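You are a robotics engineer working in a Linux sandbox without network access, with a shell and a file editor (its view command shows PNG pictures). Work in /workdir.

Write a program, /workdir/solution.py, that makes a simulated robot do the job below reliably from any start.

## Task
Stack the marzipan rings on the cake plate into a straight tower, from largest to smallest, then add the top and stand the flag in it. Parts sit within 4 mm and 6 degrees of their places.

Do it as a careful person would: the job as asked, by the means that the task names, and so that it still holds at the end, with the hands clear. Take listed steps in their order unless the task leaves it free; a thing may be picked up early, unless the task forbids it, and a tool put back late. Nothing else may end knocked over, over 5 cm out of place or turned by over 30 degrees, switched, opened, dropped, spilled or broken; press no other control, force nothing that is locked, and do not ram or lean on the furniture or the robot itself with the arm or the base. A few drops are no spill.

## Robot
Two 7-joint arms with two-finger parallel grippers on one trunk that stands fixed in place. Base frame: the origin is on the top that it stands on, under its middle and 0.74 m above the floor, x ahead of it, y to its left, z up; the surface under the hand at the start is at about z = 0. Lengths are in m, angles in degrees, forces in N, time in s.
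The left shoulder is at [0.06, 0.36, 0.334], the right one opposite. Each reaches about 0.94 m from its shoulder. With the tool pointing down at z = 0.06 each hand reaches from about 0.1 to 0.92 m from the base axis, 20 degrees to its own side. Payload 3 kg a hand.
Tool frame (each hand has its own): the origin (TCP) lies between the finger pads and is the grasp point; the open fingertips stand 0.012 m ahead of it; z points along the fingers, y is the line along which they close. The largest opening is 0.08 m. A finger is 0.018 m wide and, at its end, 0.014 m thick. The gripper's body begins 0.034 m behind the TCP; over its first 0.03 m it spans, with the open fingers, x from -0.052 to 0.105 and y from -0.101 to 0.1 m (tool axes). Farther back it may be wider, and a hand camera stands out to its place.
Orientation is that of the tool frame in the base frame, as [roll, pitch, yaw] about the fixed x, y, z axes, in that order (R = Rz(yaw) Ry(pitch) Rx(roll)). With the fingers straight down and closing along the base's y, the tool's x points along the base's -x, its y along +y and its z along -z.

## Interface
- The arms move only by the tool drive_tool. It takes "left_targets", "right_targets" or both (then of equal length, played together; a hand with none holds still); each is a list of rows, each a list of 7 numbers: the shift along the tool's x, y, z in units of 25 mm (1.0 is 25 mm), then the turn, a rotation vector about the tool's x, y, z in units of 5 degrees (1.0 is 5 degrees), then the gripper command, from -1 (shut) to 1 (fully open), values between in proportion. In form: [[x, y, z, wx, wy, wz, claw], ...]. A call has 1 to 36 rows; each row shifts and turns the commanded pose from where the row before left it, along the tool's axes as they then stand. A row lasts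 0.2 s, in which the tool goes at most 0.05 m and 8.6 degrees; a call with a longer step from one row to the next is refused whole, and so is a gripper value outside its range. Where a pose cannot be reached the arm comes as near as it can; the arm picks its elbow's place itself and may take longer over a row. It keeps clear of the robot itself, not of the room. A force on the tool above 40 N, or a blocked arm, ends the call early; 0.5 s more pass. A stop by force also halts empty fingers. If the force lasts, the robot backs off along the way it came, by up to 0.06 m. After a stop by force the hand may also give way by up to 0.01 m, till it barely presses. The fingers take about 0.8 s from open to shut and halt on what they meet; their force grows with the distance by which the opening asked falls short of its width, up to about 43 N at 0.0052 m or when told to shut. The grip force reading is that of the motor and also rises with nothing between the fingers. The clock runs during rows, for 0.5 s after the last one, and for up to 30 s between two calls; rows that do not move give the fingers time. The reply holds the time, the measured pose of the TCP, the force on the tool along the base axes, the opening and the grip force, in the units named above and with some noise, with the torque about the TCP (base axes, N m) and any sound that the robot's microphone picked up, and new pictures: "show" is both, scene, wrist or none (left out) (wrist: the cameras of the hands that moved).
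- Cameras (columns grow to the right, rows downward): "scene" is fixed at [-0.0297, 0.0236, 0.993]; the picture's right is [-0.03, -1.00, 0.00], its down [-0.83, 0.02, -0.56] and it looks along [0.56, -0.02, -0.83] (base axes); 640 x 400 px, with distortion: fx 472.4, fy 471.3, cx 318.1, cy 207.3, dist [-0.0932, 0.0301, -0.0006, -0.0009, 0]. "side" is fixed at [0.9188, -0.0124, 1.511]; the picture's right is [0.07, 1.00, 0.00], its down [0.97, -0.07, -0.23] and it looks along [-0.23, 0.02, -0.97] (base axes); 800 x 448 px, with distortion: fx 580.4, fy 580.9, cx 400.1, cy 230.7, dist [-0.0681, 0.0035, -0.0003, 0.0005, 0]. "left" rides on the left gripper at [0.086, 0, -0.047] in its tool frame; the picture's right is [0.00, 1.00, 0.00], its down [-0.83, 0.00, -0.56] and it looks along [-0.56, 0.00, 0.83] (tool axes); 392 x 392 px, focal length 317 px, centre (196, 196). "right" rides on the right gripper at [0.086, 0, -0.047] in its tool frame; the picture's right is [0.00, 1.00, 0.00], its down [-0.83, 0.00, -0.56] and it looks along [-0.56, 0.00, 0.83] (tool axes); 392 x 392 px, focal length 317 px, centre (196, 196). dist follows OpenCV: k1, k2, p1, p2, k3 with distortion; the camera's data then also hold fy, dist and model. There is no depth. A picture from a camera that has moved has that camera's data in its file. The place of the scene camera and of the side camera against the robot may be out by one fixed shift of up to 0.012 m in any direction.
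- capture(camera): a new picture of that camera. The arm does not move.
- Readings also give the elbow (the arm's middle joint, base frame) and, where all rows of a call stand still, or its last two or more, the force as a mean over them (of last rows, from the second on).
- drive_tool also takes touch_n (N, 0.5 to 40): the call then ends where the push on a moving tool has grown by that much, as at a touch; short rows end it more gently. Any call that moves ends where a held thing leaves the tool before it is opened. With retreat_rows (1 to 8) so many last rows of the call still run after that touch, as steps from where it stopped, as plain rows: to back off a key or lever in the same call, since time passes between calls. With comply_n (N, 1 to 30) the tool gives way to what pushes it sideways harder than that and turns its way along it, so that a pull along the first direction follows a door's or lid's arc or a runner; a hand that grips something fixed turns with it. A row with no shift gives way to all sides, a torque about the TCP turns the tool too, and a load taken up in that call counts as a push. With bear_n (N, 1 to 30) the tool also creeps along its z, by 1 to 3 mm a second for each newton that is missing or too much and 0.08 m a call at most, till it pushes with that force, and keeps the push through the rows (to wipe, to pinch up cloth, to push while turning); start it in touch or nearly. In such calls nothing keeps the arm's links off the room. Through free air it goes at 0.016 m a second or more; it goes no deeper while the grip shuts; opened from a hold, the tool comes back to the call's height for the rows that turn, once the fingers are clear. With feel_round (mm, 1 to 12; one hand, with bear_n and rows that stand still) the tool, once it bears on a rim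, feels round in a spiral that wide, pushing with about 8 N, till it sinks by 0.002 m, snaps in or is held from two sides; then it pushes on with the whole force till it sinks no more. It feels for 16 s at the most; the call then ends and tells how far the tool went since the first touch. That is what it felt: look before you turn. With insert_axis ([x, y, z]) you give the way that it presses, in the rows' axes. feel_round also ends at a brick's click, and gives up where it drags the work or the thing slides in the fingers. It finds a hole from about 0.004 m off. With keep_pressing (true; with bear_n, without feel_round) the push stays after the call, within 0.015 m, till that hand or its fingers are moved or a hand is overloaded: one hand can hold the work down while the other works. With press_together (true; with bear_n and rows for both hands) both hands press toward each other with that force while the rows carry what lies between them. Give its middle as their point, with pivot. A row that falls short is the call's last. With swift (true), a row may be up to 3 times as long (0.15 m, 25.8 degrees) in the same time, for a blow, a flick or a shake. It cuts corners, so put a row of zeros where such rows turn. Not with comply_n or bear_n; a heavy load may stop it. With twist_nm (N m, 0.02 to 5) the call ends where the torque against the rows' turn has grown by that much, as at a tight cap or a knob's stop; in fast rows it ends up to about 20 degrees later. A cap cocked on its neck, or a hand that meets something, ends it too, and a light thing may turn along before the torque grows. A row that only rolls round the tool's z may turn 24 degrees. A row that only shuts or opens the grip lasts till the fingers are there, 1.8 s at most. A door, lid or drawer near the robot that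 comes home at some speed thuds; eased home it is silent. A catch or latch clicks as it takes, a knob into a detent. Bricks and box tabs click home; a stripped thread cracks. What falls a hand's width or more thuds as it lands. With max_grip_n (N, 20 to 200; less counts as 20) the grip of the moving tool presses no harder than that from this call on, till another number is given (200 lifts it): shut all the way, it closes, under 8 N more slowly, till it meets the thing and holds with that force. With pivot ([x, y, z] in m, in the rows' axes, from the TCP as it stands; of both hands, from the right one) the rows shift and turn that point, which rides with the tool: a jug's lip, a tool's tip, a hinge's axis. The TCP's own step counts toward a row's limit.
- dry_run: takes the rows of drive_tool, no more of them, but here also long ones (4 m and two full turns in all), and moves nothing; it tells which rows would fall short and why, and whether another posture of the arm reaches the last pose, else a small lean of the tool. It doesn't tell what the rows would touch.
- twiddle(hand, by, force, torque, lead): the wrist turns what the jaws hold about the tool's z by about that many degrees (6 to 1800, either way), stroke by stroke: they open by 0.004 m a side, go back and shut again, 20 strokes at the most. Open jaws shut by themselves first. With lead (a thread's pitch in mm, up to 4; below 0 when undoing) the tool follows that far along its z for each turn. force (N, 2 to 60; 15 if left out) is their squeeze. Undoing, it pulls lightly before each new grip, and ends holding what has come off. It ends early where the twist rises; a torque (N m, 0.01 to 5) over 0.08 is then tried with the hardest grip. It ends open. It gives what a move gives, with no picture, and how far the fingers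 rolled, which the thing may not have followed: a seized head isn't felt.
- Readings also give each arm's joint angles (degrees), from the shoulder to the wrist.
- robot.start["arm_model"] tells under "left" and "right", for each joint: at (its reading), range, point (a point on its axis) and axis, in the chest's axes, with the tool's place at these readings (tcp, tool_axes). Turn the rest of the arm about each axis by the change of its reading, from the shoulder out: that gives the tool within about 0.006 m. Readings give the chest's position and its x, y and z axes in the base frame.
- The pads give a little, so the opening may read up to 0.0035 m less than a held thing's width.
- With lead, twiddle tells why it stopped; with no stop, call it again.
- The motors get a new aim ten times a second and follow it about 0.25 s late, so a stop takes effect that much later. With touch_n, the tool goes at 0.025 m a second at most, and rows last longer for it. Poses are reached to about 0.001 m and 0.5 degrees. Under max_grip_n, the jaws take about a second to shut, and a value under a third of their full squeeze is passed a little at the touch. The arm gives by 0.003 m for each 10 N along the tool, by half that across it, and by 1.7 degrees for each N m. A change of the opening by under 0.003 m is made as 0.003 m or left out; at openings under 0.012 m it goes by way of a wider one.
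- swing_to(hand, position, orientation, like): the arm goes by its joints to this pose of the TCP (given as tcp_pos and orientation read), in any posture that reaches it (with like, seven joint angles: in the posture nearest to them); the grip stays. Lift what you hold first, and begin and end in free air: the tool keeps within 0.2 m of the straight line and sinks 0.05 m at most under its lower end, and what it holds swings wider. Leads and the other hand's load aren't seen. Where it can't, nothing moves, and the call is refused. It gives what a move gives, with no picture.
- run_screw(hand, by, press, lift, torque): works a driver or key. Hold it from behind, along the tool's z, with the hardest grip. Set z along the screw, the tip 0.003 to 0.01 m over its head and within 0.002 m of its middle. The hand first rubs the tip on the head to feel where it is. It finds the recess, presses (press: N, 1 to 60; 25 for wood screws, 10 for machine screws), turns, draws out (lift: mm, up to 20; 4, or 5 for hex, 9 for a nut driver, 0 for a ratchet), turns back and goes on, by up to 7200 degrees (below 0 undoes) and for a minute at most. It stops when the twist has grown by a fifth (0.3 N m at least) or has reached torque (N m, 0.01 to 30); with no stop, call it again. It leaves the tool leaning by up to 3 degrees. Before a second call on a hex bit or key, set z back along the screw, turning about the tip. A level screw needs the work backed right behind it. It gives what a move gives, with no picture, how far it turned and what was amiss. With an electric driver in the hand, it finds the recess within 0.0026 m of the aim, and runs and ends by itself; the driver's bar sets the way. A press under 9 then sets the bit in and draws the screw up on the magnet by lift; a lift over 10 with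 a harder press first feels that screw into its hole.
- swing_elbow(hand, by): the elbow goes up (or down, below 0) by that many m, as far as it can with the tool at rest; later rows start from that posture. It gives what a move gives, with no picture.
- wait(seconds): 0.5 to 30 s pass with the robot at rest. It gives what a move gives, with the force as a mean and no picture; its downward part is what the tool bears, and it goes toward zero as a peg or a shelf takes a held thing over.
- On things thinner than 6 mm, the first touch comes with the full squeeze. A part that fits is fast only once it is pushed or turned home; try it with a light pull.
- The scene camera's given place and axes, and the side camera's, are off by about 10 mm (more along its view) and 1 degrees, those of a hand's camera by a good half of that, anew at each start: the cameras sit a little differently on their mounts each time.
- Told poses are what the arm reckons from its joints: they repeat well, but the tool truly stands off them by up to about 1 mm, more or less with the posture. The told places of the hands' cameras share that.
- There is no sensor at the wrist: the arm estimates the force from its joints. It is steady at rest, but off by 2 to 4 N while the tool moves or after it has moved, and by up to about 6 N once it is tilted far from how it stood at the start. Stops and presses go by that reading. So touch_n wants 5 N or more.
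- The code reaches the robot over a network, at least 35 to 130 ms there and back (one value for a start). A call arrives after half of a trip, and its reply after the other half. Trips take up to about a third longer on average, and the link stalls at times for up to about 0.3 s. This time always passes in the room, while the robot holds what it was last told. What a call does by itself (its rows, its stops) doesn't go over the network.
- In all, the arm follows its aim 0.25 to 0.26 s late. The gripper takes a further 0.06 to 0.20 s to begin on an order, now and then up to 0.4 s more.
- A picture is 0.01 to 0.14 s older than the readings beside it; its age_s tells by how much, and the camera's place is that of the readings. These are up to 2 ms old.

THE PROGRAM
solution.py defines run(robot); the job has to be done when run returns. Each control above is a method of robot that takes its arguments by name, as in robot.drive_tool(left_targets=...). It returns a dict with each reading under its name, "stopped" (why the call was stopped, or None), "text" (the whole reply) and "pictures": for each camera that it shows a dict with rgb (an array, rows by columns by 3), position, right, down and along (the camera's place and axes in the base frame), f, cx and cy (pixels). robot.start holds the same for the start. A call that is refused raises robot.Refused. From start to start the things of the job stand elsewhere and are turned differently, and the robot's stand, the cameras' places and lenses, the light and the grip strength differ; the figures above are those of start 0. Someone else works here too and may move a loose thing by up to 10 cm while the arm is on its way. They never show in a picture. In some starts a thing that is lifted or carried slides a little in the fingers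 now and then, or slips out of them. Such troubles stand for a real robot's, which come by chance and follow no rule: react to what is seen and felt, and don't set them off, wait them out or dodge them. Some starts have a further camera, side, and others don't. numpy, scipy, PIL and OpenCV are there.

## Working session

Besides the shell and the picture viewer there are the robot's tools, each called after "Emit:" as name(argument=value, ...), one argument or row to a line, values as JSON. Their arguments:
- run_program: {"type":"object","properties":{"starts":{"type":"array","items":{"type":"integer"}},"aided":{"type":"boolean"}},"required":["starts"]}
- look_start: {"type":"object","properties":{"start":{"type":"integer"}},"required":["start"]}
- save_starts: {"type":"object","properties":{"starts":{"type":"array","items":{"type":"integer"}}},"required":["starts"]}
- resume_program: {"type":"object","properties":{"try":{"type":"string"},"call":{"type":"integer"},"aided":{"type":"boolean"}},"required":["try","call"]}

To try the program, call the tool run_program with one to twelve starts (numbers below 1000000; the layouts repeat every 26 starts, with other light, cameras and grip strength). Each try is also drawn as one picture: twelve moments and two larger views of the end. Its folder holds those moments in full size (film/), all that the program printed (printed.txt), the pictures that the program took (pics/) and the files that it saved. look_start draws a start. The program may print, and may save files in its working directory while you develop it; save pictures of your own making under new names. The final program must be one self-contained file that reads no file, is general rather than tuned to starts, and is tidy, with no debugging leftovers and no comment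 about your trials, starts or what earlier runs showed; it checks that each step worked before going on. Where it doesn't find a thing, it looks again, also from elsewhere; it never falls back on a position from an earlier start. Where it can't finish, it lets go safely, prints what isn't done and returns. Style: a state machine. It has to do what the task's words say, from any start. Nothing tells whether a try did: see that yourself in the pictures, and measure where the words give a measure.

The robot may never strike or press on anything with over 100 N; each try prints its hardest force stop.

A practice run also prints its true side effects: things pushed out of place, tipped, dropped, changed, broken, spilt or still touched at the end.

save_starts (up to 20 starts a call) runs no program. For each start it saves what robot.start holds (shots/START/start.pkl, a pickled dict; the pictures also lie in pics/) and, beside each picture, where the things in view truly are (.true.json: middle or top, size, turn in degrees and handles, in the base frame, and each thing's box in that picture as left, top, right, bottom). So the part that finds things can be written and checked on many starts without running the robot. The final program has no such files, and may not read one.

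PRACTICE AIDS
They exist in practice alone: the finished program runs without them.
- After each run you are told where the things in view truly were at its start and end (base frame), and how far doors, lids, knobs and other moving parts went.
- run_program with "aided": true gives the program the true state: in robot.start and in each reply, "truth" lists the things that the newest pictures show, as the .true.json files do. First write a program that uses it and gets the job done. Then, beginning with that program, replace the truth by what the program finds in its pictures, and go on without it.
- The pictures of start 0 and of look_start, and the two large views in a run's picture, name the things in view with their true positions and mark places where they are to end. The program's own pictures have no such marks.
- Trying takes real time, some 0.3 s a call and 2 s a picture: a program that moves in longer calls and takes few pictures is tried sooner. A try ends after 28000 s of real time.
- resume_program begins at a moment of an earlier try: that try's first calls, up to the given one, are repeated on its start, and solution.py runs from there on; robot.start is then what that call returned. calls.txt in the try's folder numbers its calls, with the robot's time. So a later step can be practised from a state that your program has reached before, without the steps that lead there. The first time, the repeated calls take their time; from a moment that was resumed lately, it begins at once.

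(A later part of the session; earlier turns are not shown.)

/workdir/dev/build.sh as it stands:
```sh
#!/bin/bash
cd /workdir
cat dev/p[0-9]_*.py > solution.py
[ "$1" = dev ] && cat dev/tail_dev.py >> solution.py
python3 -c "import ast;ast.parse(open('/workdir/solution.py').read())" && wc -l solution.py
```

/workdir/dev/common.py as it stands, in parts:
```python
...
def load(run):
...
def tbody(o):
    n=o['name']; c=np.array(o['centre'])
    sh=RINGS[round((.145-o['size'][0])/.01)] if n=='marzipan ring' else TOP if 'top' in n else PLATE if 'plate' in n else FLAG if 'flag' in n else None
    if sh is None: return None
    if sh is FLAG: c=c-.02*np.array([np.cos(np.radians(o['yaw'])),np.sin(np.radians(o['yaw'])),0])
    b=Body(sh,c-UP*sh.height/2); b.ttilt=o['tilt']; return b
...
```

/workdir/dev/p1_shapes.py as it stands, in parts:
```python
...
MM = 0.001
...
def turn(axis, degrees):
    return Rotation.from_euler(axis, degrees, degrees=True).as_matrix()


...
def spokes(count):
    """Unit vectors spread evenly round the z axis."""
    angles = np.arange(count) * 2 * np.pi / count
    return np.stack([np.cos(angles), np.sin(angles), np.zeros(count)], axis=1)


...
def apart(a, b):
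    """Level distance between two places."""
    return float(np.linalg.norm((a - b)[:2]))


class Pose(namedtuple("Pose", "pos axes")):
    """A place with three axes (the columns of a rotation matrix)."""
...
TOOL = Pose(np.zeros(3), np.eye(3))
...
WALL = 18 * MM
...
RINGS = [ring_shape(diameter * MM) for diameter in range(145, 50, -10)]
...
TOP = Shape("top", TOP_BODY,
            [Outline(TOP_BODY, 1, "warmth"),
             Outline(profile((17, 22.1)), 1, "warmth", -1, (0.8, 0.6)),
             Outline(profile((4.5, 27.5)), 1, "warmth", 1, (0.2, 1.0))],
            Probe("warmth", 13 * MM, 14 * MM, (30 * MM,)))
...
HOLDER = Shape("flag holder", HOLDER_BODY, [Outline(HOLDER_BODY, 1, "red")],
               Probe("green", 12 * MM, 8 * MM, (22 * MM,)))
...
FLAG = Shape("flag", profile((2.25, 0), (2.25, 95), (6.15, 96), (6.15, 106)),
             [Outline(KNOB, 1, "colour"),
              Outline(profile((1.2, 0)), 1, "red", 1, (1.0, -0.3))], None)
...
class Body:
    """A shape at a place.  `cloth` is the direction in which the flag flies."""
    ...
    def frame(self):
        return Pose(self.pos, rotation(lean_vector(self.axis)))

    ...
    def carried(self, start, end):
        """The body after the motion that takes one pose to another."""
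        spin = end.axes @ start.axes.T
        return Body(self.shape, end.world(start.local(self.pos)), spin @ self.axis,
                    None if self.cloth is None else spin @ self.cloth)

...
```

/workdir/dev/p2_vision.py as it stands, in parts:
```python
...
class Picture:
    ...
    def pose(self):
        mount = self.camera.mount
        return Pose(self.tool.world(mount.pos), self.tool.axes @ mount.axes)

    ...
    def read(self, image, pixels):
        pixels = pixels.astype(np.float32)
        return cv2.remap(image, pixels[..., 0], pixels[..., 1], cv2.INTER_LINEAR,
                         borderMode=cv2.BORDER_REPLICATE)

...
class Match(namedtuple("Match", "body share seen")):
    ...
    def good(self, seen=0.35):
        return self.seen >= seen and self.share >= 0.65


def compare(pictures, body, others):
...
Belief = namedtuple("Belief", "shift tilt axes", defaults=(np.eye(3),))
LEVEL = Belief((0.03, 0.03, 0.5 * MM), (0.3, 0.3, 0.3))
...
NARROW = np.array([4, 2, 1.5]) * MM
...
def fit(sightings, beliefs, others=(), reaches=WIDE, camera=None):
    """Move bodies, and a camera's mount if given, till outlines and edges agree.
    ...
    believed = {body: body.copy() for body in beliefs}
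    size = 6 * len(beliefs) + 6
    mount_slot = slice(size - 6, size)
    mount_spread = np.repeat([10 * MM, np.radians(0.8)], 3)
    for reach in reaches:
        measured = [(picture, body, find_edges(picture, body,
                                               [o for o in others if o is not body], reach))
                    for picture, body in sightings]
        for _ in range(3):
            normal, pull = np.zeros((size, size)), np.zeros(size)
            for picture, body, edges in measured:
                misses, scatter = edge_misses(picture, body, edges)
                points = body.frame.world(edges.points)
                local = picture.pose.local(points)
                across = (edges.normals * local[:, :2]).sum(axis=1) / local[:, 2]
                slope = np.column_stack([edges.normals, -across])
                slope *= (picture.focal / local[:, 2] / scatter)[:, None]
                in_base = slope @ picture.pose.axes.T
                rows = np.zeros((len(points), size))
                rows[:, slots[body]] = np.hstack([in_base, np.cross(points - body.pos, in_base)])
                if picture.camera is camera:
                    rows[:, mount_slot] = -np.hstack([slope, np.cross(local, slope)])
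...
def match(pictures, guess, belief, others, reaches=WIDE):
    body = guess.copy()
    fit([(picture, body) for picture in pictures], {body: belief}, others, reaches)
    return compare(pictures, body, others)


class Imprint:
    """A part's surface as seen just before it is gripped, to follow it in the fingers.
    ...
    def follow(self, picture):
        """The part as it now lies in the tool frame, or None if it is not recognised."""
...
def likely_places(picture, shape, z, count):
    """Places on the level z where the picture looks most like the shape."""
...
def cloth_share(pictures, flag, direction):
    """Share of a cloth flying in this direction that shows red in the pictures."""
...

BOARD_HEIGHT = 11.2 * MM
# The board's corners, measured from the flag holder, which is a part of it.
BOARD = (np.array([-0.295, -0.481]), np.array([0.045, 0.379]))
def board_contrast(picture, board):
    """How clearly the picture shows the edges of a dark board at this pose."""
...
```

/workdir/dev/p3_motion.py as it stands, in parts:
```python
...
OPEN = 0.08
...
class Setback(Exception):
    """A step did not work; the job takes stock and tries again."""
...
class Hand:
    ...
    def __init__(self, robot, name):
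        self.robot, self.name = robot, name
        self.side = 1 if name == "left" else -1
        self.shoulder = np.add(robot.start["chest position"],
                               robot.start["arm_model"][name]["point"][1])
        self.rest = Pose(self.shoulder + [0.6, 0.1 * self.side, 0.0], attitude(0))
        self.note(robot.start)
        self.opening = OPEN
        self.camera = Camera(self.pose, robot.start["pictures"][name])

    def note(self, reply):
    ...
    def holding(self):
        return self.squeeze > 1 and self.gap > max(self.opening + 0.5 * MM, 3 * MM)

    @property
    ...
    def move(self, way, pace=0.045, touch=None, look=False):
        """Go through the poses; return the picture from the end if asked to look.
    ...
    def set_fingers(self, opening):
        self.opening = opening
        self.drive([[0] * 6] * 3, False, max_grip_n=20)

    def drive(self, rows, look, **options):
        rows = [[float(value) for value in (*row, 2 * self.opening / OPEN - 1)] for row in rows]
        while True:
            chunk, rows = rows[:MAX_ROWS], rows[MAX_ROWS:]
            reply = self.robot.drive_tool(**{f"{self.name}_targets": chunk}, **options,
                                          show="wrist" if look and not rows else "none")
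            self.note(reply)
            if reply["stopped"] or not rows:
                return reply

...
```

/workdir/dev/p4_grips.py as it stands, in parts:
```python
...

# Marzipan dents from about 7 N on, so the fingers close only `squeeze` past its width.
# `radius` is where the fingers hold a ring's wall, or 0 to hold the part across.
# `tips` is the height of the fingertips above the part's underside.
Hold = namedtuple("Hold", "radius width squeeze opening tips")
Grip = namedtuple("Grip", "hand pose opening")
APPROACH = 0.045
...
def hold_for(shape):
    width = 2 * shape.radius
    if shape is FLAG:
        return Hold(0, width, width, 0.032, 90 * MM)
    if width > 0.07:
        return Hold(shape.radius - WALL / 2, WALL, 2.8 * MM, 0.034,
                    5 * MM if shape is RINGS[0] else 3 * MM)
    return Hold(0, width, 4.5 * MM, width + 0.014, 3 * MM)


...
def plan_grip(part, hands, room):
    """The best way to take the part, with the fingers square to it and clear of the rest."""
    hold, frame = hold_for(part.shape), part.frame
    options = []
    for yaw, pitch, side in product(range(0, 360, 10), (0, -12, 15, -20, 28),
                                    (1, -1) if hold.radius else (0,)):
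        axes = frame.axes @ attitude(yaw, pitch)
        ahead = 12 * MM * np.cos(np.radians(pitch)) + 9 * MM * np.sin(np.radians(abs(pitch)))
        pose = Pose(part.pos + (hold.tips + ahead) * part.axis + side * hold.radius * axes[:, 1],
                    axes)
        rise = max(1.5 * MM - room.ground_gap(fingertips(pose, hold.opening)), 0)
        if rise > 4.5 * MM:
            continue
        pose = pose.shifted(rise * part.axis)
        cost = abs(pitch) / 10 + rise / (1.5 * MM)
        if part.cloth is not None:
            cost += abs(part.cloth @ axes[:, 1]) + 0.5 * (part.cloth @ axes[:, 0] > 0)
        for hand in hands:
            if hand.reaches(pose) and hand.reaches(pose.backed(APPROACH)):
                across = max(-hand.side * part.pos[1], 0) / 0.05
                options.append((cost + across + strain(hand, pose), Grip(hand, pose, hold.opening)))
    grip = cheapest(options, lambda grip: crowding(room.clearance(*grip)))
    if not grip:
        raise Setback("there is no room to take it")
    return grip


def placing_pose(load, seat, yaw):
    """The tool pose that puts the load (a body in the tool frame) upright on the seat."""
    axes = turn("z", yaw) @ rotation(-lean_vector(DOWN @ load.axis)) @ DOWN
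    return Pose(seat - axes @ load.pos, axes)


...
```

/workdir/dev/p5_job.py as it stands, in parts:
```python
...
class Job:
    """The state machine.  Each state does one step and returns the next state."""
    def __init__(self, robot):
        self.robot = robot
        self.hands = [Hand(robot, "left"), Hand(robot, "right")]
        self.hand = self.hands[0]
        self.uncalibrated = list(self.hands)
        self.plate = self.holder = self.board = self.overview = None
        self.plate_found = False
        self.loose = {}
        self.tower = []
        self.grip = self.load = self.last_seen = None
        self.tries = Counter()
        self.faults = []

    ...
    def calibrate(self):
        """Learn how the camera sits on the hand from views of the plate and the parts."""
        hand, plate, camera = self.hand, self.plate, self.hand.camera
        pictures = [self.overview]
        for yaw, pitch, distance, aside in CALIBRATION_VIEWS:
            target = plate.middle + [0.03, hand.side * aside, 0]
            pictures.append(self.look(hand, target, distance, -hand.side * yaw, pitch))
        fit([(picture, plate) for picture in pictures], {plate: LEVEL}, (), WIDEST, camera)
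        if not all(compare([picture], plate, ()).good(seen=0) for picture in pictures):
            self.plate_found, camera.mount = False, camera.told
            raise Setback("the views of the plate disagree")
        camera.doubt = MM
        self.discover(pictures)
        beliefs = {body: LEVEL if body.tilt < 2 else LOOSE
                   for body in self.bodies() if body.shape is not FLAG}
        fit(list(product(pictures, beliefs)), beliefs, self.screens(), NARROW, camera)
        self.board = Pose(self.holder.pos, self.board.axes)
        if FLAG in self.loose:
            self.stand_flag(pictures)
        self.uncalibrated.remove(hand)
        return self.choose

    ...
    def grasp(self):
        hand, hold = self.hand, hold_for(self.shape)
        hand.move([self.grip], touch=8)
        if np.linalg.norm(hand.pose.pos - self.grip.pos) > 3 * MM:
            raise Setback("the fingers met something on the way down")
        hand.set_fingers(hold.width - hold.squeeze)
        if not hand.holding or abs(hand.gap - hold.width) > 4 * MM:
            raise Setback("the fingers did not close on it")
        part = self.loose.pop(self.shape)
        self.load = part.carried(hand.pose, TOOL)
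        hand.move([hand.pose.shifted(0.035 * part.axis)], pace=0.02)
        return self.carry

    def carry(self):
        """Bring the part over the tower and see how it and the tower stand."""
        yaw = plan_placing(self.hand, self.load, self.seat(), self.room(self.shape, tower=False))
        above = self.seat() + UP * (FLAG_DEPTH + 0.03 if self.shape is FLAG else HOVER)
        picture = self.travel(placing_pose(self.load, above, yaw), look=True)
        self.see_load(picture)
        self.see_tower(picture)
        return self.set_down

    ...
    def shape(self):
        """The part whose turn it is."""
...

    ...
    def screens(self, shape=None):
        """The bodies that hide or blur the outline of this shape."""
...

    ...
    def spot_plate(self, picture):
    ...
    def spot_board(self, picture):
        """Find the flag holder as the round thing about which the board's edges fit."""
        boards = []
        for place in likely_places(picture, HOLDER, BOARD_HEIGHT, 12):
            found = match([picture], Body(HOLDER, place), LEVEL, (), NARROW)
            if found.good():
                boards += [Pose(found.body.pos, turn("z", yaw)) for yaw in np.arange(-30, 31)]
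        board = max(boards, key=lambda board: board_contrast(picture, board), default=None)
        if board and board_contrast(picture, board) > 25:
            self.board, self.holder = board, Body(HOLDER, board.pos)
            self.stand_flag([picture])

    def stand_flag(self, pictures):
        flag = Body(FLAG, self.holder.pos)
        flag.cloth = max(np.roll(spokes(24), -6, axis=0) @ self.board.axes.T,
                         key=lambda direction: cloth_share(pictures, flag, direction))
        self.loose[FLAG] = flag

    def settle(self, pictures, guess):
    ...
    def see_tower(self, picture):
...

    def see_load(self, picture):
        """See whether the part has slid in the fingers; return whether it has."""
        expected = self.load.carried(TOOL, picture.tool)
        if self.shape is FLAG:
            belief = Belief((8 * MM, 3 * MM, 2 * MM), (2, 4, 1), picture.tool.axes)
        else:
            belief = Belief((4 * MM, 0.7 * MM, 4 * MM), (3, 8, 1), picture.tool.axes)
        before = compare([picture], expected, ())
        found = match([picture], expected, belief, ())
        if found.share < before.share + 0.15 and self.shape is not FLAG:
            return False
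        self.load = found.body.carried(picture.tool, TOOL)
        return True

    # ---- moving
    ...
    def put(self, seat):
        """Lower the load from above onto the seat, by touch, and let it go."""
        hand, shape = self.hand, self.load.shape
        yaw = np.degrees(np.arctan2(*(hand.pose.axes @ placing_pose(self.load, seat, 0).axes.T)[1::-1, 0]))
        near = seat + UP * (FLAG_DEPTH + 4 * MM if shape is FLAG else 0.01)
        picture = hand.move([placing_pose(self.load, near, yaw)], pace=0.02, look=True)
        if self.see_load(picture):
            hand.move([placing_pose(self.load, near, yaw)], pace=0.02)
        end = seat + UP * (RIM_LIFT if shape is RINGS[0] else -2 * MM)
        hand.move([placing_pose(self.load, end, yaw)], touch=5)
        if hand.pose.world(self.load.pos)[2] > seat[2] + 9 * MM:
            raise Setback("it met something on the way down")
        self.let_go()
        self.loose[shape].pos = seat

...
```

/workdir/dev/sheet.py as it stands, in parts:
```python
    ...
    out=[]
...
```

```bash
cd /workdir && ls runs; grep -E "grasp|carry|set_down" runs/007_start0/printed.txt | sed -E 's/p=\[[^]]*\] o=\[[^]]*\] //; s/q=\[[^]]*\]//' | cut -c1-230 | head -70
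```

```text
003_start0
004_start0
005_start9
006_start9
007_start0
008_start1
008_start11
008_start12
008_start14
008_start15
008_start2
008_start20
008_start24
008_start3
008_start5
008_start6
008_start8
   [17] t=62.7 cpu=0.1 grasp 145 mm ring r 11 F=[0.5, -1.3, 0.7] gap=0.0344 0.0  
   [18] t=64.7 cpu=0.0 grasp 145 mm ring r 3 F=[-0.1, -1.7, 1.2] gap=0.0165 12.6  
   [19] t=66.2 cpu=0.0 grasp 145 mm ring r 5 F=[0.4, -0.7, -1.4] gap=0.0165 12.8   held true [-0.  62.9  7.4] tilt 8 est [-0.8 62.9  8.7]
   [20] t=71.5 cpu=0.1 carry/travel 145 mm ring r 23 F=[1.1, 0.2, -1.6] gap=0.0165 12.8   held true [ 0.1 62.8  7.5] tilt 1 est [-0.8 62.9  8.7]
   [21] t=73.3 cpu=0.0 set_down/put 145 mm ring r 6 F=[-0.4, -0.9, -1.3] gap=0.0165 13.1   held true [-0.2 63.1  7.6] tilt 2 est [-2.1 64.  10.7]
   [22] t=74.5 cpu=0.0 set_down/put 145 mm ring r 3 F=[-0.2, -1.0, -1.6] gap=0.0165 13.0   held true [-0.  63.1  7. ] tilt 2 est [-2.1 64.  10.7]
   [23] t=76.0 cpu=0.0 set_down/put/let_go 145 mm ring r 3 F=[0.1, -1.0, -0.6] gap=0.0295 0.2   MOVED 145 mm ring [ 0.464 -0.007  0.038]->[ 0.463 -0.007  0.031] tilt 0
   [24] t=77.6 cpu=0.0 set_down/put/let_go 145 mm ring r 5 F=[0.9, -0.9, -1.1] gap=0.0295 0.1  
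   [29] t=91.8 cpu=0.1 grasp 135 mm ring l 11 F=[0.6, 0.3, 1.5] gap=0.0344 0.0  
   [30] t=93.7 cpu=0.0 grasp 135 mm ring l 3 F=[0.7, 0.2, 1.5] gap=0.0169 14.7  
   [31] t=95.3 cpu=0.0 grasp 135 mm ring l 5 F=[0.6, 1.6, -0.4] gap=0.0169 14.5   held true [ -0.4 -59.3   7.3] tilt 0 est [  0.1 -58.8   6.9]
   [32] t=97.5 cpu=0.0 carry/travel 135 mm ring l 8 F=[0.1, 1.4, 0.0] gap=0.0169 14.3   held true [  0.4 -58.7   7.6] tilt 0 est [  0.1 -58.8   6.9]
   [33] t=99.3 cpu=0.0 set_down/put 135 mm ring l 6 F=[1.8, 2.2, 0.5] gap=0.0169 13.5   held true [  0.3 -59.3   7.1] tilt 3 est [ -0.5 -59.2  12.4]
   [34] t=100.7 cpu=0.0 set_down/put 135 mm ring l 4 F=[0.1, 1.0, 1.6] gap=0.0169 14.1   held true [  0.7 -58.2   7.1] tilt 3 est [ -0.5 -59.2  12.4]
   [35] t=102.2 cpu=0.0 set_down/put/let_go 135 mm ring l 3 F=[-0.6, -0.1, 1.6] gap=0.0298 0.0   MOVED 135 mm ring [ 0.465 -0.004  0.051]->[ 0.465 -0.005  0.048] tilt 0
   [36] t=103.8 cpu=0.0 set_down/put/let_go 135 mm ring l 5 F=[0.3, 0.1, 1.5] gap=0.0298 0.0  
   [41] t=117.0 cpu=0.1 grasp 125 mm ring r 11 F=[1.1, -1.3, -0.2] gap=0.0336 0.0  
   [42] t=118.9 cpu=0.0 grasp 125 mm ring r 3 F=[1.5, -1.1, -0.1] gap=0.0165 12.2  
   [43] t=120.5 cpu=0.0 grasp 125 mm ring r 5 F=[0.6, -1.3, -1.6] gap=0.0165 12.0   held true [  0.3 -53.2   6.1] tilt 9 est [  0.4 -53.4   6.2]
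   [44] t=124.5 cpu=0.1 carry/travel 125 mm ring r 17 F=[1.0, -2.2, -0.5] gap=0.0165 11.6   held true [  0.5 -53.3   6.7] tilt 1 est [  0.4 -53.4   6.2]
   [45] t=126.3 cpu=0.0 set_down/put 125 mm ring r 6 F=[2.3, -2.4, -0.3] gap=0.0165 11.8   held true [  0.6 -53.1   6.4] tilt 1 est [ -0.5 -53.    7.3]
   [46] t=127.8 cpu=0.0 set_down/put 125 mm ring r 4 F=[1.1, -2.4, -0.4] gap=0.0165 12.0  stopped in row 4 (right hand): the force on the tool changed by as much as was asked; the commanded pose now l held true [  0.4 -53.4   5.9]
   [47] t=129.6 cpu=0.0 set_down/put/let_go 125 mm ring r 3 F=[1.1, -2.5, -0.4] gap=0.0296 0.0  
   [48] t=131.2 cpu=0.0 set_down/put/let_go 125 mm ring r 5 F=[-0.2, -1.9, -1.0] gap=0.0296 0.0  
   [54] t=148.4 cpu=0.1 grasp 115 mm ring l 11 F=[-1.0, 2.5, 1.7] gap=0.0331 0.0  
   [55] t=150.6 cpu=0.0 grasp 115 mm ring l 3 F=[0.2, 2.6, 2.9] gap=0.0167 12.9   MOVED 115 mm ring [0.337 0.389 0.017]->[0.334 0.39  0.018] tilt 9
   [56] t=152.1 cpu=0.0 grasp 115 mm ring l 5 F=[0.7, 1.2, 1.2] gap=0.0167 13.4   held true [ -0.7 -48.6   9.9] tilt 9 est [ -4.7 -48.    8.6]
   [57] t=154.1 cpu=0.2 carry/travel 115 mm ring l 29 F=[2.5, 0.3, 0.7] gap=0.0154 0.0  stopped in row 7 (left hand): the held thing left the tool; the commanded pose is now the measured one held true [-99.8  30.4 192.5] tilt 7 es
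   [62] t=165.8 cpu=0.1 grasp 115 mm ring l 12 F=[0.8, 0.1, 1.8] gap=0.0357 0.1  
   [63] t=167.9 cpu=0.0 grasp 115 mm ring l 3 F=[0.7, 0.2, 1.8] gap=0.0169 14.3  
   [64] t=169.5 cpu=0.0 grasp 115 mm ring l 5 F=[0.2, 1.2, -0.2] gap=0.0169 14.4   held true [  0.2 -48.9   6.7] tilt 7 est [  0.5 -48.8   6.8]
   [65] t=174.2 cpu=0.1 carry/travel 115 mm ring l 20 F=[0.8, 0.3, 1.3] gap=0.0169 14.6   held true [  1.3 -48.5   6.7] tilt 1 est [  0.5 -48.8   6.8]
   [66] t=176.0 cpu=0.1 set_down/put 115 mm ring l 6 F=[0.5, 0.3, 1.5] gap=0.0169 14.4   held true [  0.2 -49.    6.6] tilt 1 est [  0.5 -48.8   6.8]
   [67] t=177.4 cpu=0.0 set_down/put 115 mm ring l 4 F=[-0.1, 2.1, 5.0] gap=0.0169 14.5   held true [  0.5 -49.    6.8] tilt 0 est [  0.5 -48.8   6.8]
   [68] t=178.7 cpu=0.0 set_down/put/let_go 115 mm ring l 3 F=[0.9, 1.3, 2.3] gap=0.03 0.1  
   [69] t=180.3 cpu=0.0 set_down/put/let_go 115 mm ring l 5 F=[-0.9, 2.2, 0.9] gap=0.03 0.1  
   [74] t=194.4 cpu=0.1 grasp 105 mm ring r 12 F=[0.6, -0.9, -0.3] gap=0.034 0.0  
   [75] t=196.3 cpu=0.0 grasp 105 mm ring r 3 F=[-0.2, -0.7, -0.1] gap=0.0167 13.1  
   [76] t=197.9 cpu=0.0 grasp 105 mm ring r 5 F=[1.5, -1.0, -2.2] gap=0.0167 13.0   held true [ 0.  43.5  6.8] tilt 0 est [-0.3 43.2  6.4]
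   [77] t=201.2 cpu=0.1 carry/travel 105 mm ring r 13 F=[0.5, -1.1, -0.7] gap=0.0167 12.8   held true [ 0.4 42.5  6.9] tilt 0 est [-0.3 43.2  6.4]
   [78] t=203.0 cpu=0.0 set_down/put 105 mm ring r 6 F=[0.8, -0.3, -0.3] gap=0.0167 13.4   held true [ 0.3 42.5  6.3] tilt 0 est [-0.3 43.2  6.4]
   [79] t=204.7 cpu=0.0 set_down/put 105 mm ring r 4 F=[-0.2, -0.3, 3.0] gap=0.0167 13.2  stopped in row 4 (right hand): the force on the tool changed by as much as was asked; the commanded pose now l held true [ 0.4 42.9  6.2] ti
   [80] t=206.1 cpu=0.0 set_down/put/let_go 105 mm ring r 3 F=[0.8, 0.5, 0.0] gap=0.0296 0.1  
   [81] t=207.6 cpu=0.0 set_down/put/let_go 105 mm ring r 5 F=[0.9, -0.2, -0.8] gap=0.0296 0.1  
   [86] t=222.4 cpu=0.1 grasp 95 mm ring l 11 F=[-0.3, 3.2, 2.3] gap=0.0344 0.0  
   [87] t=224.9 cpu=0.0 grasp 95 mm ring l 3 F=[-0.3, 3.5, 2.4] gap=0.0169 13.5  
   [88] t=226.5 cpu=0.0 grasp 95 mm ring l 5 F=[0.8, 0.9, 2.9] gap=0.0169 13.8   held true [-0.6 37.3  6.6] tilt 11 est [-0.3 38.5  7.3]
   [89] t=230.5 cpu=0.1 carry/travel 95 mm ring l 17 F=[1.7, 1.8, -0.4] gap=0.0169 13.9   held true [ 0.3 37.5  7.2] tilt 1 est [-0.3 38.5  7.3]
   [90] t=232.3 cpu=0.1 set_down/put 95 mm ring l 6 F=[0.3, 1.3, 1.7] gap=0.0169 13.5   held true [-0.2 37.3  7.5] tilt 1 est [-0.3 38.5  7.3]
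   [91] t=233.7 cpu=0.0 set_down/put 95 mm ring l 4 F=[0.1, 1.9, 0.8] gap=0.0169 13.6   held true [-0.1 37.   7.1] tilt 2 est [-3.5 37.8  9.5]
   [92] t=235.1 cpu=0.0 set_down/put 95 mm ring l 4 F=[-0.1, 1.0, 2.5] gap=0.0169 13.8   held true [-0.3 37.1  7.3] tilt 1 est [-3.5 37.8  9.5]
   [93] t=236.8 cpu=0.0 set_down/put/let_go 95 mm ring l 3 F=[0.2, 2.1, 1.0] gap=0.03 0.1  
   [94] t=238.4 cpu=0.0 set_down/put/let_go 95 mm ring l 5 F=[1.1, 3.4, 0.8] gap=0.03 0.1  
   [100] t=258.7 cpu=0.1 grasp 95 mm ring r 12 F=[-0.2, 0.7, -1.0] gap=0.0355 0.0  
   [101] t=260.9 cpu=0.0 grasp 95 mm ring r 3 F=[-0.3, 0.7, -0.5] gap=0.0169 16.6  
   [102] t=262.4 cpu=0.0 grasp 95 mm ring r 5 F=[0.3, -0.4, 0.1] gap=0.0169 16.8   held true [ -0.  -37.9   7.4] tilt 0 est [  0.4 -38.5   7.2]
   [103] t=264.0 cpu=0.0 carry/travel 95 mm ring r 5 F=[0.6, -0.2, -1.6] gap=0.0169 16.6   held true [ -0.7 -38.    7.7] tilt 0 est [  0.4 -38.5   7.2]
   [104] t=265.8 cpu=0.1 set_down/put 95 mm ring r 6 F=[0.8, -0.8, -1.5] gap=0.0169 16.3   held true [ -0.5 -38.3   6.8] tilt 1 est [ -3.1 -37.4   8.9]
   [105] t=267.2 cpu=0.0 set_down/put 95 mm ring r 4 F=[0.9, 0.0, -0.1] gap=0.0169 16.5   held true [ -0.5 -38.4   7.2] tilt 1 est [ -3.1 -37.4   8.9]
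   [106] t=268.6 cpu=0.0 set_down/put/let_go 95 mm ring r 3 F=[1.0, -0.1, 0.3] gap=0.0298 0.1  
   [107] t=270.1 cpu=0.0 set_down/put/let_go 95 mm ring r 5 F=[0.8, -0.4, -1.6] gap=0.0298 0.0  
   [112] t=282.8 cpu=0.1 grasp 95 mm ring r 11 F=[1.8, -1.0, -0.3] gap=0.0355 0.2  
   [113] t=285.0 cpu=0.0 grasp 95 mm ring r 3 F=[1.6, -1.1, 0.0] gap=0.0173 15.0  
   [114] t=286.5 cpu=0.0 grasp 95 mm ring r 5 F=[2.1, -1.0, -0.9] gap=0.0173 14.3   held true [ -0.1 -37.9   6.5] tilt 0 est [ -0.2 -38.6   6.3]
   [115] t=287.9 cpu=0.0 carry/travel 95 mm ring r 4 F=[0.8, -2.7, -1.4] gap=0.0173 14.5   held true [  0.9 -38.5   6.9] tilt 0 est [ -0.2 -38.6   6.3]
   [116] t=289.7 cpu=0.0 set_down/put 95 mm ring r 6 F=[1.6, -0.4, -1.5] gap=0.0173 14.8   held true [  0.9 -38.    7.3] tilt 3 est [ -3.6 -37.6  10.5]
   [117] t=291.2 cpu=0.1 set_down/put 95 mm ring r 4 F=[0.0, -0.4, -0.2] gap=0.0173 15.0   held true [  0.5 -38.    6.5] tilt 2 est [ -3.6 -37.6  10.5]
   [118] t=292.5 cpu=0.0 set_down/put/let_go 95 mm ring r 3 F=[0.3, -0.5, -0.1] gap=0.0302 0.1  
   [119] t=294.1 cpu=0.0 set_down/put/let_go 95 mm ring r 5 F=[1.3, -0.3, -0.3] gap=0.0302 0.2  
   [124] t=306.9 cpu=0.1 grasp 95 mm ring r 12 F=[1.3, -1.3, 0.9] gap=0.0336 0.0  
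```

```bash
cd /workdir/dev && python3 - <<'EOF'
import re
def sub(path, old, new, count=1):
    s=open(path).read()
    assert s.count(old)>=1, (path, old)
    assert count!=1 or s.count(old)==1, (path, old, s.count(old))
    open(path,'w').write(s.replace(old,new))

# ---- motion
sub('p3_motion.py','''        self.opening = OPEN
        self.camera''','''        self.opening = OPEN
        self.yielded, self.pressed = 0.1 * MM, 1.0
        self.camera''')
sub('p3_motion.py','''        return self.squeeze > 1 and self.gap > max(self.opening + 0.5 * MM, 3 * MM)
''','''        return self.squeeze > 1 and self.gap > 3 * MM
''')
sub('p3_motion.py','''    def drive(self, rows, look, **options):''','''    def pinch(self, hold):
        """Close on a part with the force that suits it, learning how much the grip yields."""
        width = hold.width
        for _ in range(5):
            self.set_fingers(max(width - hold.force * (hold.give + self.yielded / self.pressed), 0))
            if hold is RIGID_HOLD or abs(self.gap - hold.width) > 6 * MM:
                break
            if self.holding:
                self.yielded += self.gap - self.opening
                self.pressed += self.squeeze
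            if abs(self.squeeze - hold.force) < 1.2:
                break
            width = self.gap + (self.squeeze * hold.give if self.holding else -0.5 * MM)
            self.set_fingers(self.gap + 6 * MM)
        if not self.holding or abs(self.gap - hold.width) > 6 * MM:
            raise Setback("the fingers did not close on it")

    def drive(self, rows, look, **options):''')

# ---- grips
sub('p4_grips.py','''# Marzipan dents from about 7 N on, so the fingers close only `squeeze` past its width.
# `radius` is where the fingers hold a ring's wall, or 0 to hold the part across.
# `tips` is the height of the fingertips above the part's underside.
Hold = namedtuple("Hold", "radius width squeeze opening tips")
''','''# Marzipan dents from about 7 N on, so it is held with less; `give` is how much it yields
# for each newton.  `radius` is where the fingers hold a ring's wall, or 0 to hold the
# part across.  `tips` is the height of the fingertips above the part's underside.
Hold = namedtuple("Hold", "radius width force give opening tips")
RIGID_HOLD = Hold(0, 2 * FLAG.radius, 20, MM, 0.032, 90 * MM)
''')
sub('p4_grips.py','''        return Hold(0, width, width, 0.032, 90 * MM)
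    if width > 0.07:
        return Hold(shape.radius - WALL / 2, WALL, 2.8 * MM, 0.034,
                    5 * MM if shape is RINGS[0] else 3 * MM)
    return Hold(0, width, 4.5 * MM, width + 0.014, 3 * MM)
''','''        return RIGID_HOLD
    if width > 0.07:
        return Hold(shape.radius - WALL / 2, 18.8 * MM, 5.5 if width > 0.11 else 5, 0.15 * MM,
                    0.034, 5 * MM if shape is RINGS[0] else 3 * MM)
    return Hold(0, width + 0.5 * MM, 4, (0.15 if shape is TOP else 0.4) * MM, width + 0.014, 3 * MM)
''')
sub('p4_grips.py','''    for yaw, pitch, side in product(range(0, 360, 10), (0, -12, 15, -20, 28),
                                    (1, -1) if hold.radius else (0,)):
''','''    pitches, sides = ((0, -8, 8, -15, 15), (1, -1)) if hold.radius else ((0, -12, 15, -20, 28), (0,))
    for yaw, pitch, side in product(range(0, 360, 10), pitches, sides):
''')
sub('p4_grips.py','''        cost = abs(pitch) / 10 + rise / (1.5 * MM)
''','''        cost = ((pitch / 8) ** 2 if hold.radius else abs(pitch) / 10) + rise / (1.5 * MM)
''')

# ---- job
sub('p5_job.py','''        self.grip = self.load = self.last_seen = None
''','''        self.grip = self.load = self.imprint = self.last_seen = None
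''')
sub('p5_job.py','''        hand, hold = self.hand, hold_for(self.shape)
        hand.move([self.grip], touch=8)
        if np.linalg.norm(hand.pose.pos - self.grip.pos) > 3 * MM:
            raise Setback("the fingers met something on the way down")
        hand.set_fingers(hold.width - hold.squeeze)
        if not hand.holding or abs(hand.gap - hold.width) > 4 * MM:
            raise Setback("the fingers did not close on it")
        part = self.loose.pop(self.shape)
        self.load = part.carried(hand.pose, TOOL)
''','''        hand, shape = self.hand, self.shape
        part = self.loose[shape]
        picture = hand.move([self.grip], touch=8, look=True)
        if np.linalg.norm(hand.pose.pos - self.grip.pos) > 3 * MM:
            raise Setback("the fingers met something on the way down")
        there = compare([picture], part, self.screens(shape))
        print("DEV share at grip", there.share, there.seen)
        if there.share < 0.3:
            raise Setback("it is not between the fingers")
        hand.pinch(hold_for(shape))
        self.imprint = None if shape is FLAG else Imprint(picture, part)
        self.load = self.loose.pop(shape).carried(hand.pose, TOOL)
''')
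sub('p5_job.py','''        """Find the flag holder as the round thing about which the board's edges fit."""
        boards = []
        for place in likely_places(picture, HOLDER, BOARD_HEIGHT, 12):
            found = match([picture], Body(HOLDER, place), LEVEL, (), NARROW)
            if found.good():
                boards += [Pose(found.body.pos, turn("z", yaw)) for yaw in np.arange(-30, 31)]
        board = max(boards, key=lambda board: board_contrast(picture, board), default=None)
        if board and board_contrast(picture, board) > 25:
            self.board, self.holder = board, Body(HOLDER, board.pos)
            self.stand_flag([picture])

    def stand_flag(self, pictures):
        flag = Body(FLAG, self.holder.pos)
        flag.cloth = max(np.roll(spokes(24), -6, axis=0) @ self.board.axes.T,
                         key=lambda direction: cloth_share(pictures, flag, direction))
        self.loose[FLAG] = flag
''','''        """Find the flag holder: a round thing under the cloth, about which the board's edges fit."""
        best = 1.6
        for place in likely_places(picture, HOLDER, BOARD_HEIGHT, 30):
            found = match([picture], Body(HOLDER, place), LEVEL, (), NARROW)
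            if found.share < 0.45:
                continue
            board = max((Pose(found.body.pos, turn("z", yaw)) for yaw in range(-12, 13)),
                        key=lambda board: board_contrast(picture, board))
            flag = Body(FLAG, board.pos)
            score = found.share + fly_cloth([picture], flag) + board_contrast(picture, board) / 60
            if score > best:
                best, self.board, self.holder = score, board, Body(HOLDER, board.pos)
                self.loose[FLAG] = flag
''')
sub('p5_job.py','''        if FLAG in self.loose:
            self.stand_flag(pictures)
''','''        if FLAG in self.loose:
            self.loose[FLAG] = Body(FLAG, self.holder.pos)
            fly_cloth(pictures, self.loose[FLAG])
''')
sub('p2_vision.py','''BOARD_HEIGHT = 11.2 * MM
''','''def fly_cloth(pictures, flag):
    """Turn the flag's cloth to where the pictures show it; return how much of it they show."""
    directions = spokes(36) @ flag.frame.axes.T
    shares = np.array([cloth_share(pictures, flag, direction) for direction in directions])
    best = np.argmax(shares + (np.roll(shares, 1) + np.roll(shares, -1)) / 2)
    flag.cloth = directions[best]
    return shares[best]


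BOARD_HEIGHT = 11.2 * MM
''')
sub('p5_job.py','''        """See whether the part has slid in the fingers; return whether it has."""
        expected = self.load.carried(TOOL, picture.tool)
        if self.shape is FLAG:
            belief = Belief((8 * MM, 3 * MM, 2 * MM), (2, 4, 1), picture.tool.axes)
        else:
            belief = Belief((4 * MM, 0.7 * MM, 4 * MM), (3, 8, 1), picture.tool.axes)
        before = compare([picture], expected, ())
        found = match([picture], expected, belief, ())
        if found.share < before.share + 0.15 and self.shape is not FLAG:
            return False
        self.load = found.body.carried(picture.tool, TOOL)
        return True
''','''        """See how the part now lies in the fingers; return whether that could be made out."""
        if self.imprint:
            seen = self.imprint.follow(picture)
            print("DEV imprint", round(self.imprint.likeness, 3), np.round(self.imprint.slide[:3] / MM, 1), np.round(np.degrees(self.imprint.slide[3:]), 1))
        else:
            belief = Belief((8 * MM, 3 * MM, 2 * MM), (2, 4, 1), picture.tool.axes)
            found = match([picture], self.load.carried(TOOL, picture.tool), belief, ())
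            print("DEV flag", found.share, found.seen)
            seen = found.body.carried(picture.tool, TOOL) if found.good(seen=0.2) else None
        self.load = seen or self.load
        return seen is not None
''')
sub('p5_job.py','''        self.see_load(picture)
        self.see_tower(picture)
''','''        if not self.see_load(picture):
            raise Setback("it has shifted too far in the fingers")
        self.see_tower(picture)
''')
sub('p5_job.py','''        picture = hand.move([placing_pose(self.load, near, yaw)], pace=0.02, look=True)
        if self.see_load(picture):
            hand.move([placing_pose(self.load, near, yaw)], pace=0.02)
''','''        for _ in range(3):
            self.see_load(hand.move([placing_pose(self.load, near, yaw)], pace=0.02, look=True))
            held = self.load.carried(TOOL, hand.pose)
            if apart(held.pos, seat) < 1.2 * MM and held.tilt < 2:
                break
''')
EOF
cd /workdir && dev/build.sh dev && python3 dev/plantest.py 2>&1 | cut -c1-330
```

```text
1444 solution.py
0: | r-6 c34 T8 113 | l-4 c29 112 | r-3 c43 T9 111 | l-77 c10 p-15 r2 T9 113 | r4 c20 112 | l-1 c41 T11 112 | r-0 c27 112 | l2 c46 112 | r-3 c29 112 | l-16 c14 112 | r-1 c20 112 | l-16 c27 113 5.7s
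1: | r2 c35 T8 112 | l3 c29 112 | r-1 c18 112 | FAIL 115 mm ring there is no room to take it [0.37 0.35 0.01] | r-12 c23 112 | l0 c35 112 | r2 c41 112 | l3 c46 112 | r-3 c35 112 | l-45 c9 p-12 r2 112 | r-33 c12 p-20 r2 T25 112 | l-18 c28 113 4.3s
2: | r0 c30 113 | l-3 c20 112 | r0 c44 112 | l2 c44 T10 112 | r0 c30 112 | l2 c46 112 | r1 c40 112 | l1 c46 112 | r-5 c32 112 | l-6 c19 112 | l-10 c14 p-12 r2 112 | l-16 c28 113 4.2s
3: | r-1 c48 112 | l4 c29 112 | r2 c46 112 | l-36 c13 112 | r4 c29 112 | l-2 c46 112 | r-1 c30 112 | l-1 c29 112 | r-5 c46 112 | l-19 c17 112 | l31 c3 p15 r2 132 | l-23 c28 113 5.2s
4: | r-1 c48 112 | l-0 c30 112 | r-3 c46 T10 111 | l-53 c15 p-15 r2 T11 113 | r-0 c25 112 | l2 c46 112 | r-1 c21 112 | l-3 c46 112 | r-29 c36 p-12 r2 T20 112 | r-4 c9 p-12 r2 112 | r2 c41 112 | l-20 c28 113 4.8s
5: | r3 c38 113 | l-18 c17 112 | r4 c46 112 | FAIL 115 mm ring there is no room to take it [0.34 0.32 0.01] | r-2 c29 112 | l1 c46 112 | r-0 c19 112 | l1 c36 112 | r-1 c34 112 | l30 c27 T19 112 | r13 c15 112 | r13 c27 113 4.3s
6: | r-4 c37 113 | l-3 c46 112 | r2 c46 112 | l9 c14 p8 r1 113 | r-3 c29 112 | l3 c40 T13 112 | r-1 c32 112 | l-1 c41 112 | r2 c46 112 | l-51 c3 p-20 r2 112 | r56 c10 p-20 r2 112 | r12 c28 113 5.4s
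7: | r-0 c48 112 | l-0 c46 112 | r3 c45 T9 111 | l-4 c43 112 | r-1 c28 112 | l-5 c40 T12 112 | r2 c31 112 | l-1 c45 112 | r-0 c24 112 | l-57 c2 p-20 r2 112 | r-2 c46 112 | l-20 c28 113 5.1s
8: | r36 c19 p-8 r1 T7 113 | l-0 c21 112 | r-3 c46 112 | l-3 c46 112 | r4 c29 112 | l-0 c21 112 | r1 c46 112 | l1 c29 112 | r-4 c24 112 | l7 c15 112 | r-2 c17 112 | l-17 c40 113 6.2s
9: | r21 c24 113 | l-4 c29 112 | r3 c46 112 | l-22 c23 112 | r1 c28 112 | l-2 c46 112 | r1 c37 112 | l-1 c37 112 | r3 c30 112 | l-2 c46 112 | r7 c18 112 | l-17 c28 113 6.2s
10: | r27 c23 T8 113 | l3 c29 112 | r-2 c29 112 | l12 c16 p8 r1 113 | r2 c29 112 | l1 c46 112 | r-2 c46 112 | l-2 c38 112 | r0 c46 112 | l-47 c3 p-20 r2 112 | l-96 c5 p15 r2 T19 122 | r14 c28 113 6.4s
11: | r2 c37 T8 113 | l1 c24 112 | r-2 c46 112 | l-30 c34 T9 112 | r-20 c24 112 | l-2 c32 112 | r-1 c30 112 | l0 c21 112 | r-34 c29 T18 112 | l62 c22 p-12 r2 T22 122 | l-1 c46 112 | l-22 c23 113 5.2s
12: | r25 c12 113 | l-2 c16 112 | r5 c43 112 | l-4 c23 112 | r1 c21 112 | l-7 c37 p-8 r1 T12 111 | r13 c34 112 | l3 c46 112 | r-4 c24 112 | l-24 c24 T15 112 | r-9 c6 p-20 r2 112 | l-23 c33 p-12 r2 112 4.5s
13: | r-2 c47 112 | l2 c29 112 | r-0 c29 112 | l-63 c14 p-8 r1 113 | r4 c28 112 | l2 c44 112 | r1 c21 112 | l2 c46 112 | r1 c46 112 | l0 c18 112 | r55 c8 p-20 r2 112 | l-19 c28 113 6.1s
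14: | r-3 c25 112 | l1 c29 112 | r-2 c29 112 | l33 c14 p15 r2 T10 113 | r4 c26 112 | l-1 c29 112 | r-2 c20 112 | l2 c36 112 | r-1 c46 112 | l-2 c41 112 | l76 c18 p-12 r2 T19 112 | r16 c27 113 4.9s
15: | r53 c13 p-8 r1 113 | l4 c30 112 | r-1 c46 112 | l-3 c29 112 | r-1 c36 112 | l-2 c38 112 | r1 c46 112 | l-0 c25 112 | r0 c26 112 | l31 c38 p-12 r2 T22 112 | r4 c14 p-12 r2 112 | l-24 c28 113 5.2s
16: | r-1 c48 112 | l2 c43 112 | r1 c33 T9 111 | l-28 c31 T11 112 | r-3 c22 112 | l4 c40 T12 112 | r0 c29 112 | l0 c29 112 | r-5 c30 112 | l-58 c3 p-20 r2 112 | r-42 c29 p-12 r2 T23 112 | l-21 c28 113 5.4s
17: | r27 c16 113 | l12 c18 112 | r3 c46 112 | l2 c46 112 | r-2 c25 112 | l2 c46 112 | r2 c37 112 | l1 c29 112 | r-5 c31 112 | l-5 c35 112 | l-13 c7 112 | l-18 c28 113 5.6s
18: | r2 c33 113 | l-3 c46 112 | r0 c46 T10 111 | l2 c46 112 | r4 c29 112 | l1 c40 T12 112 | r-2 c46 112 | l-2 c40 112 | r-1 c46 112 | l65 c11 T21 112 | r64 c6 p-12 r2 112 | l-16 c27 113 6.0s
19: | r59 c12 p-15 r2 T9 113 | l2 c43 112 | r4 c46 112 | l-44 c10 112 | r0 c29 112 | l-1 c34 112 | r-1 c16 112 | l-3 c40 112 | r3 c46 112 | l4 c46 112 | r-1 c28 112 | l-18 c28 113 5.1s
20: | r-1 c19 113 | l-3 c21 112 | r1 c46 112 | l-28 c10 123 | r-4 c28 112 | l-0 c46 112 | r-2 c17 112 | l1 c24 112 | r2 c46 112 | l30 c30 T19 112 | l63 c29 p-12 r2 T20 112 | l-22 c29 113 5.0s
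21: | r1 c30 113 | l3 c29 112 | r0 c46 112 | FAIL 115 mm ring there is no room to take it [0.35 0.36 0.01] | r2 c29 112 | l-3 c46 112 | r1 c23 112 | l2 c46 112 | r-0 c40 112 | r0 c22 112 | r25 c13 p-12 r2 112 | l-18 c28 113 3.8s
22: | r-3 c48 112 | l2 c29 112 | r-1 c46 111 | l-1 c46 112 | r1 c18 112 | l0 c46 112 | r-2 c22 112 | l3 c40 112 | r-29 c22 T20 112 | l52 c3 p-20 r2 112 | r-66 c24 p-12 r2 T24 122 | r15 c28 113 4.5s
23: | r-2 c47 113 | l2 c27 112 | r3 c46 112 | l5 c44 T11 112 | r-3 c29 112 | l-1 c36 112 | r2 c43 112 | l1 c29 112 | r2 c46 112 | l-2 c46 112 | l25 c2 p15 r2 122 | l-19 c28 113 5.4s
24: | r-2 c48 112 | l2 c30 112 | r2 c46 112 | FAIL 115 mm ring there is no room to take it [0.33 0.39 0.01] | r2 c29 112 | l-2 c40 T13 112 | r-0 c46 112 | l-1 c19 112 | r1 c28 112 | l-1 c27 112 | r52 c9 p-20 r2 112 | l-18 c27 113 6.0s
25: | r11 c27 113 | l2 c29 112 | r-2 c39 112 | l1 c37 112 | r2 c29 112 | l-1 c46 112 | r-0 c42 112 | l2 c33 112 | r-3 c32 112 | l-4 c16 112 | l-8 c15 112 | r13 c28 113 5.4s
```

```bash
cd /workdir && cat > /tmp/tb.py <<'EOF'
exec(open('/workdir/dev/common.py').read())
import os
class R: pass
for run in sorted(glob.glob('/workdir/runs/008_*')):
    st,cams,P=load(os.path.basename(run))
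    for p in P:
        r=R(); r.start=st; J=Job(r); t=time.time()
        J.spot_plate(p); J.spot_board(p)
        T=[o for o in p.truth if 'flag' in o['name']]
        f=tbody(T[0]) if T else None
        print(os.path.basename(run),p.hand,J.plate_found, None if not J.board else (np.round((J.holder.pos-f.pos)[:2]*1000) if f else J.holder.pos, round(np.degrees(np.arctan2(*J.board.axes[1::-1,0]))), round(np.degrees(np.arctan2(*J.loose[FLAG].cloth[1::-1]))), T[0]['yaw'] if T else None), f'{time.time()-t:.1f}s')
EOF
python3 /tmp/tb.py
```

```text
008_start1 left True (array([-2., -7.]), 1, 90, 91.0) 0.5s
008_start1 right True (array([ -4., -11.]), 0, 0, 91.0) 0.8s
008_start11 left True (array([1., 5.]), -1, 90, 89.0) 0.6s
008_start11 right True None 0.5s
008_start12 left True (array([-4., -5.]), -1, 90, 89.0) 0.4s
008_start12 right True None 0.4s
008_start14 left True None 0.4s
008_start14 right True (array([ 1., -3.]), 4, 0, 92.0) 0.5s
008_start15 left True (array([5., 3.]), 0, 90, 90.0) 0.6s
008_start15 right True None 0.4s
008_start2 left True (array([ 5., -4.]), -1, 90, 90.0) 0.5s
008_start2 right True (array([-1., -8.]), 1, 90, 90.0) 0.4s
008_start20 left True (array([-3., -1.]), 2, 90, 91.0) 0.4s
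008_start20 right True (array([ 2., -4.]), -1, 0, 91.0) 0.4s
008_start24 left True (array([ 6., 12.]), -1, 90, 90.0) 0.4s
008_start24 right True (array([ 1., -5.]), -1, 90, 90.0) 0.5s
008_start3 left True (array([-6.,  1.]), 0, 90, 90.0) 0.4s
008_start3 right True None 0.6s
008_start5 left True (array([ -0., -10.]), -1, 90, 89.0) 0.4s
008_start5 right True (array([4., 2.]), -1, 90, 89.0) 0.4s
008_start6 left True (array([-2., -1.]), 1, 80, 90.0) 0.5s
008_start6 right True (array([ 5., -6.]), -2, 90, 90.0) 0.4s
008_start8 left True (array([ 8., -7.]), 1, 90, 91.0) 0.4s
008_start8 right True (array([-4.,  3.]), 1, 100, 91.0) 0.4s
```

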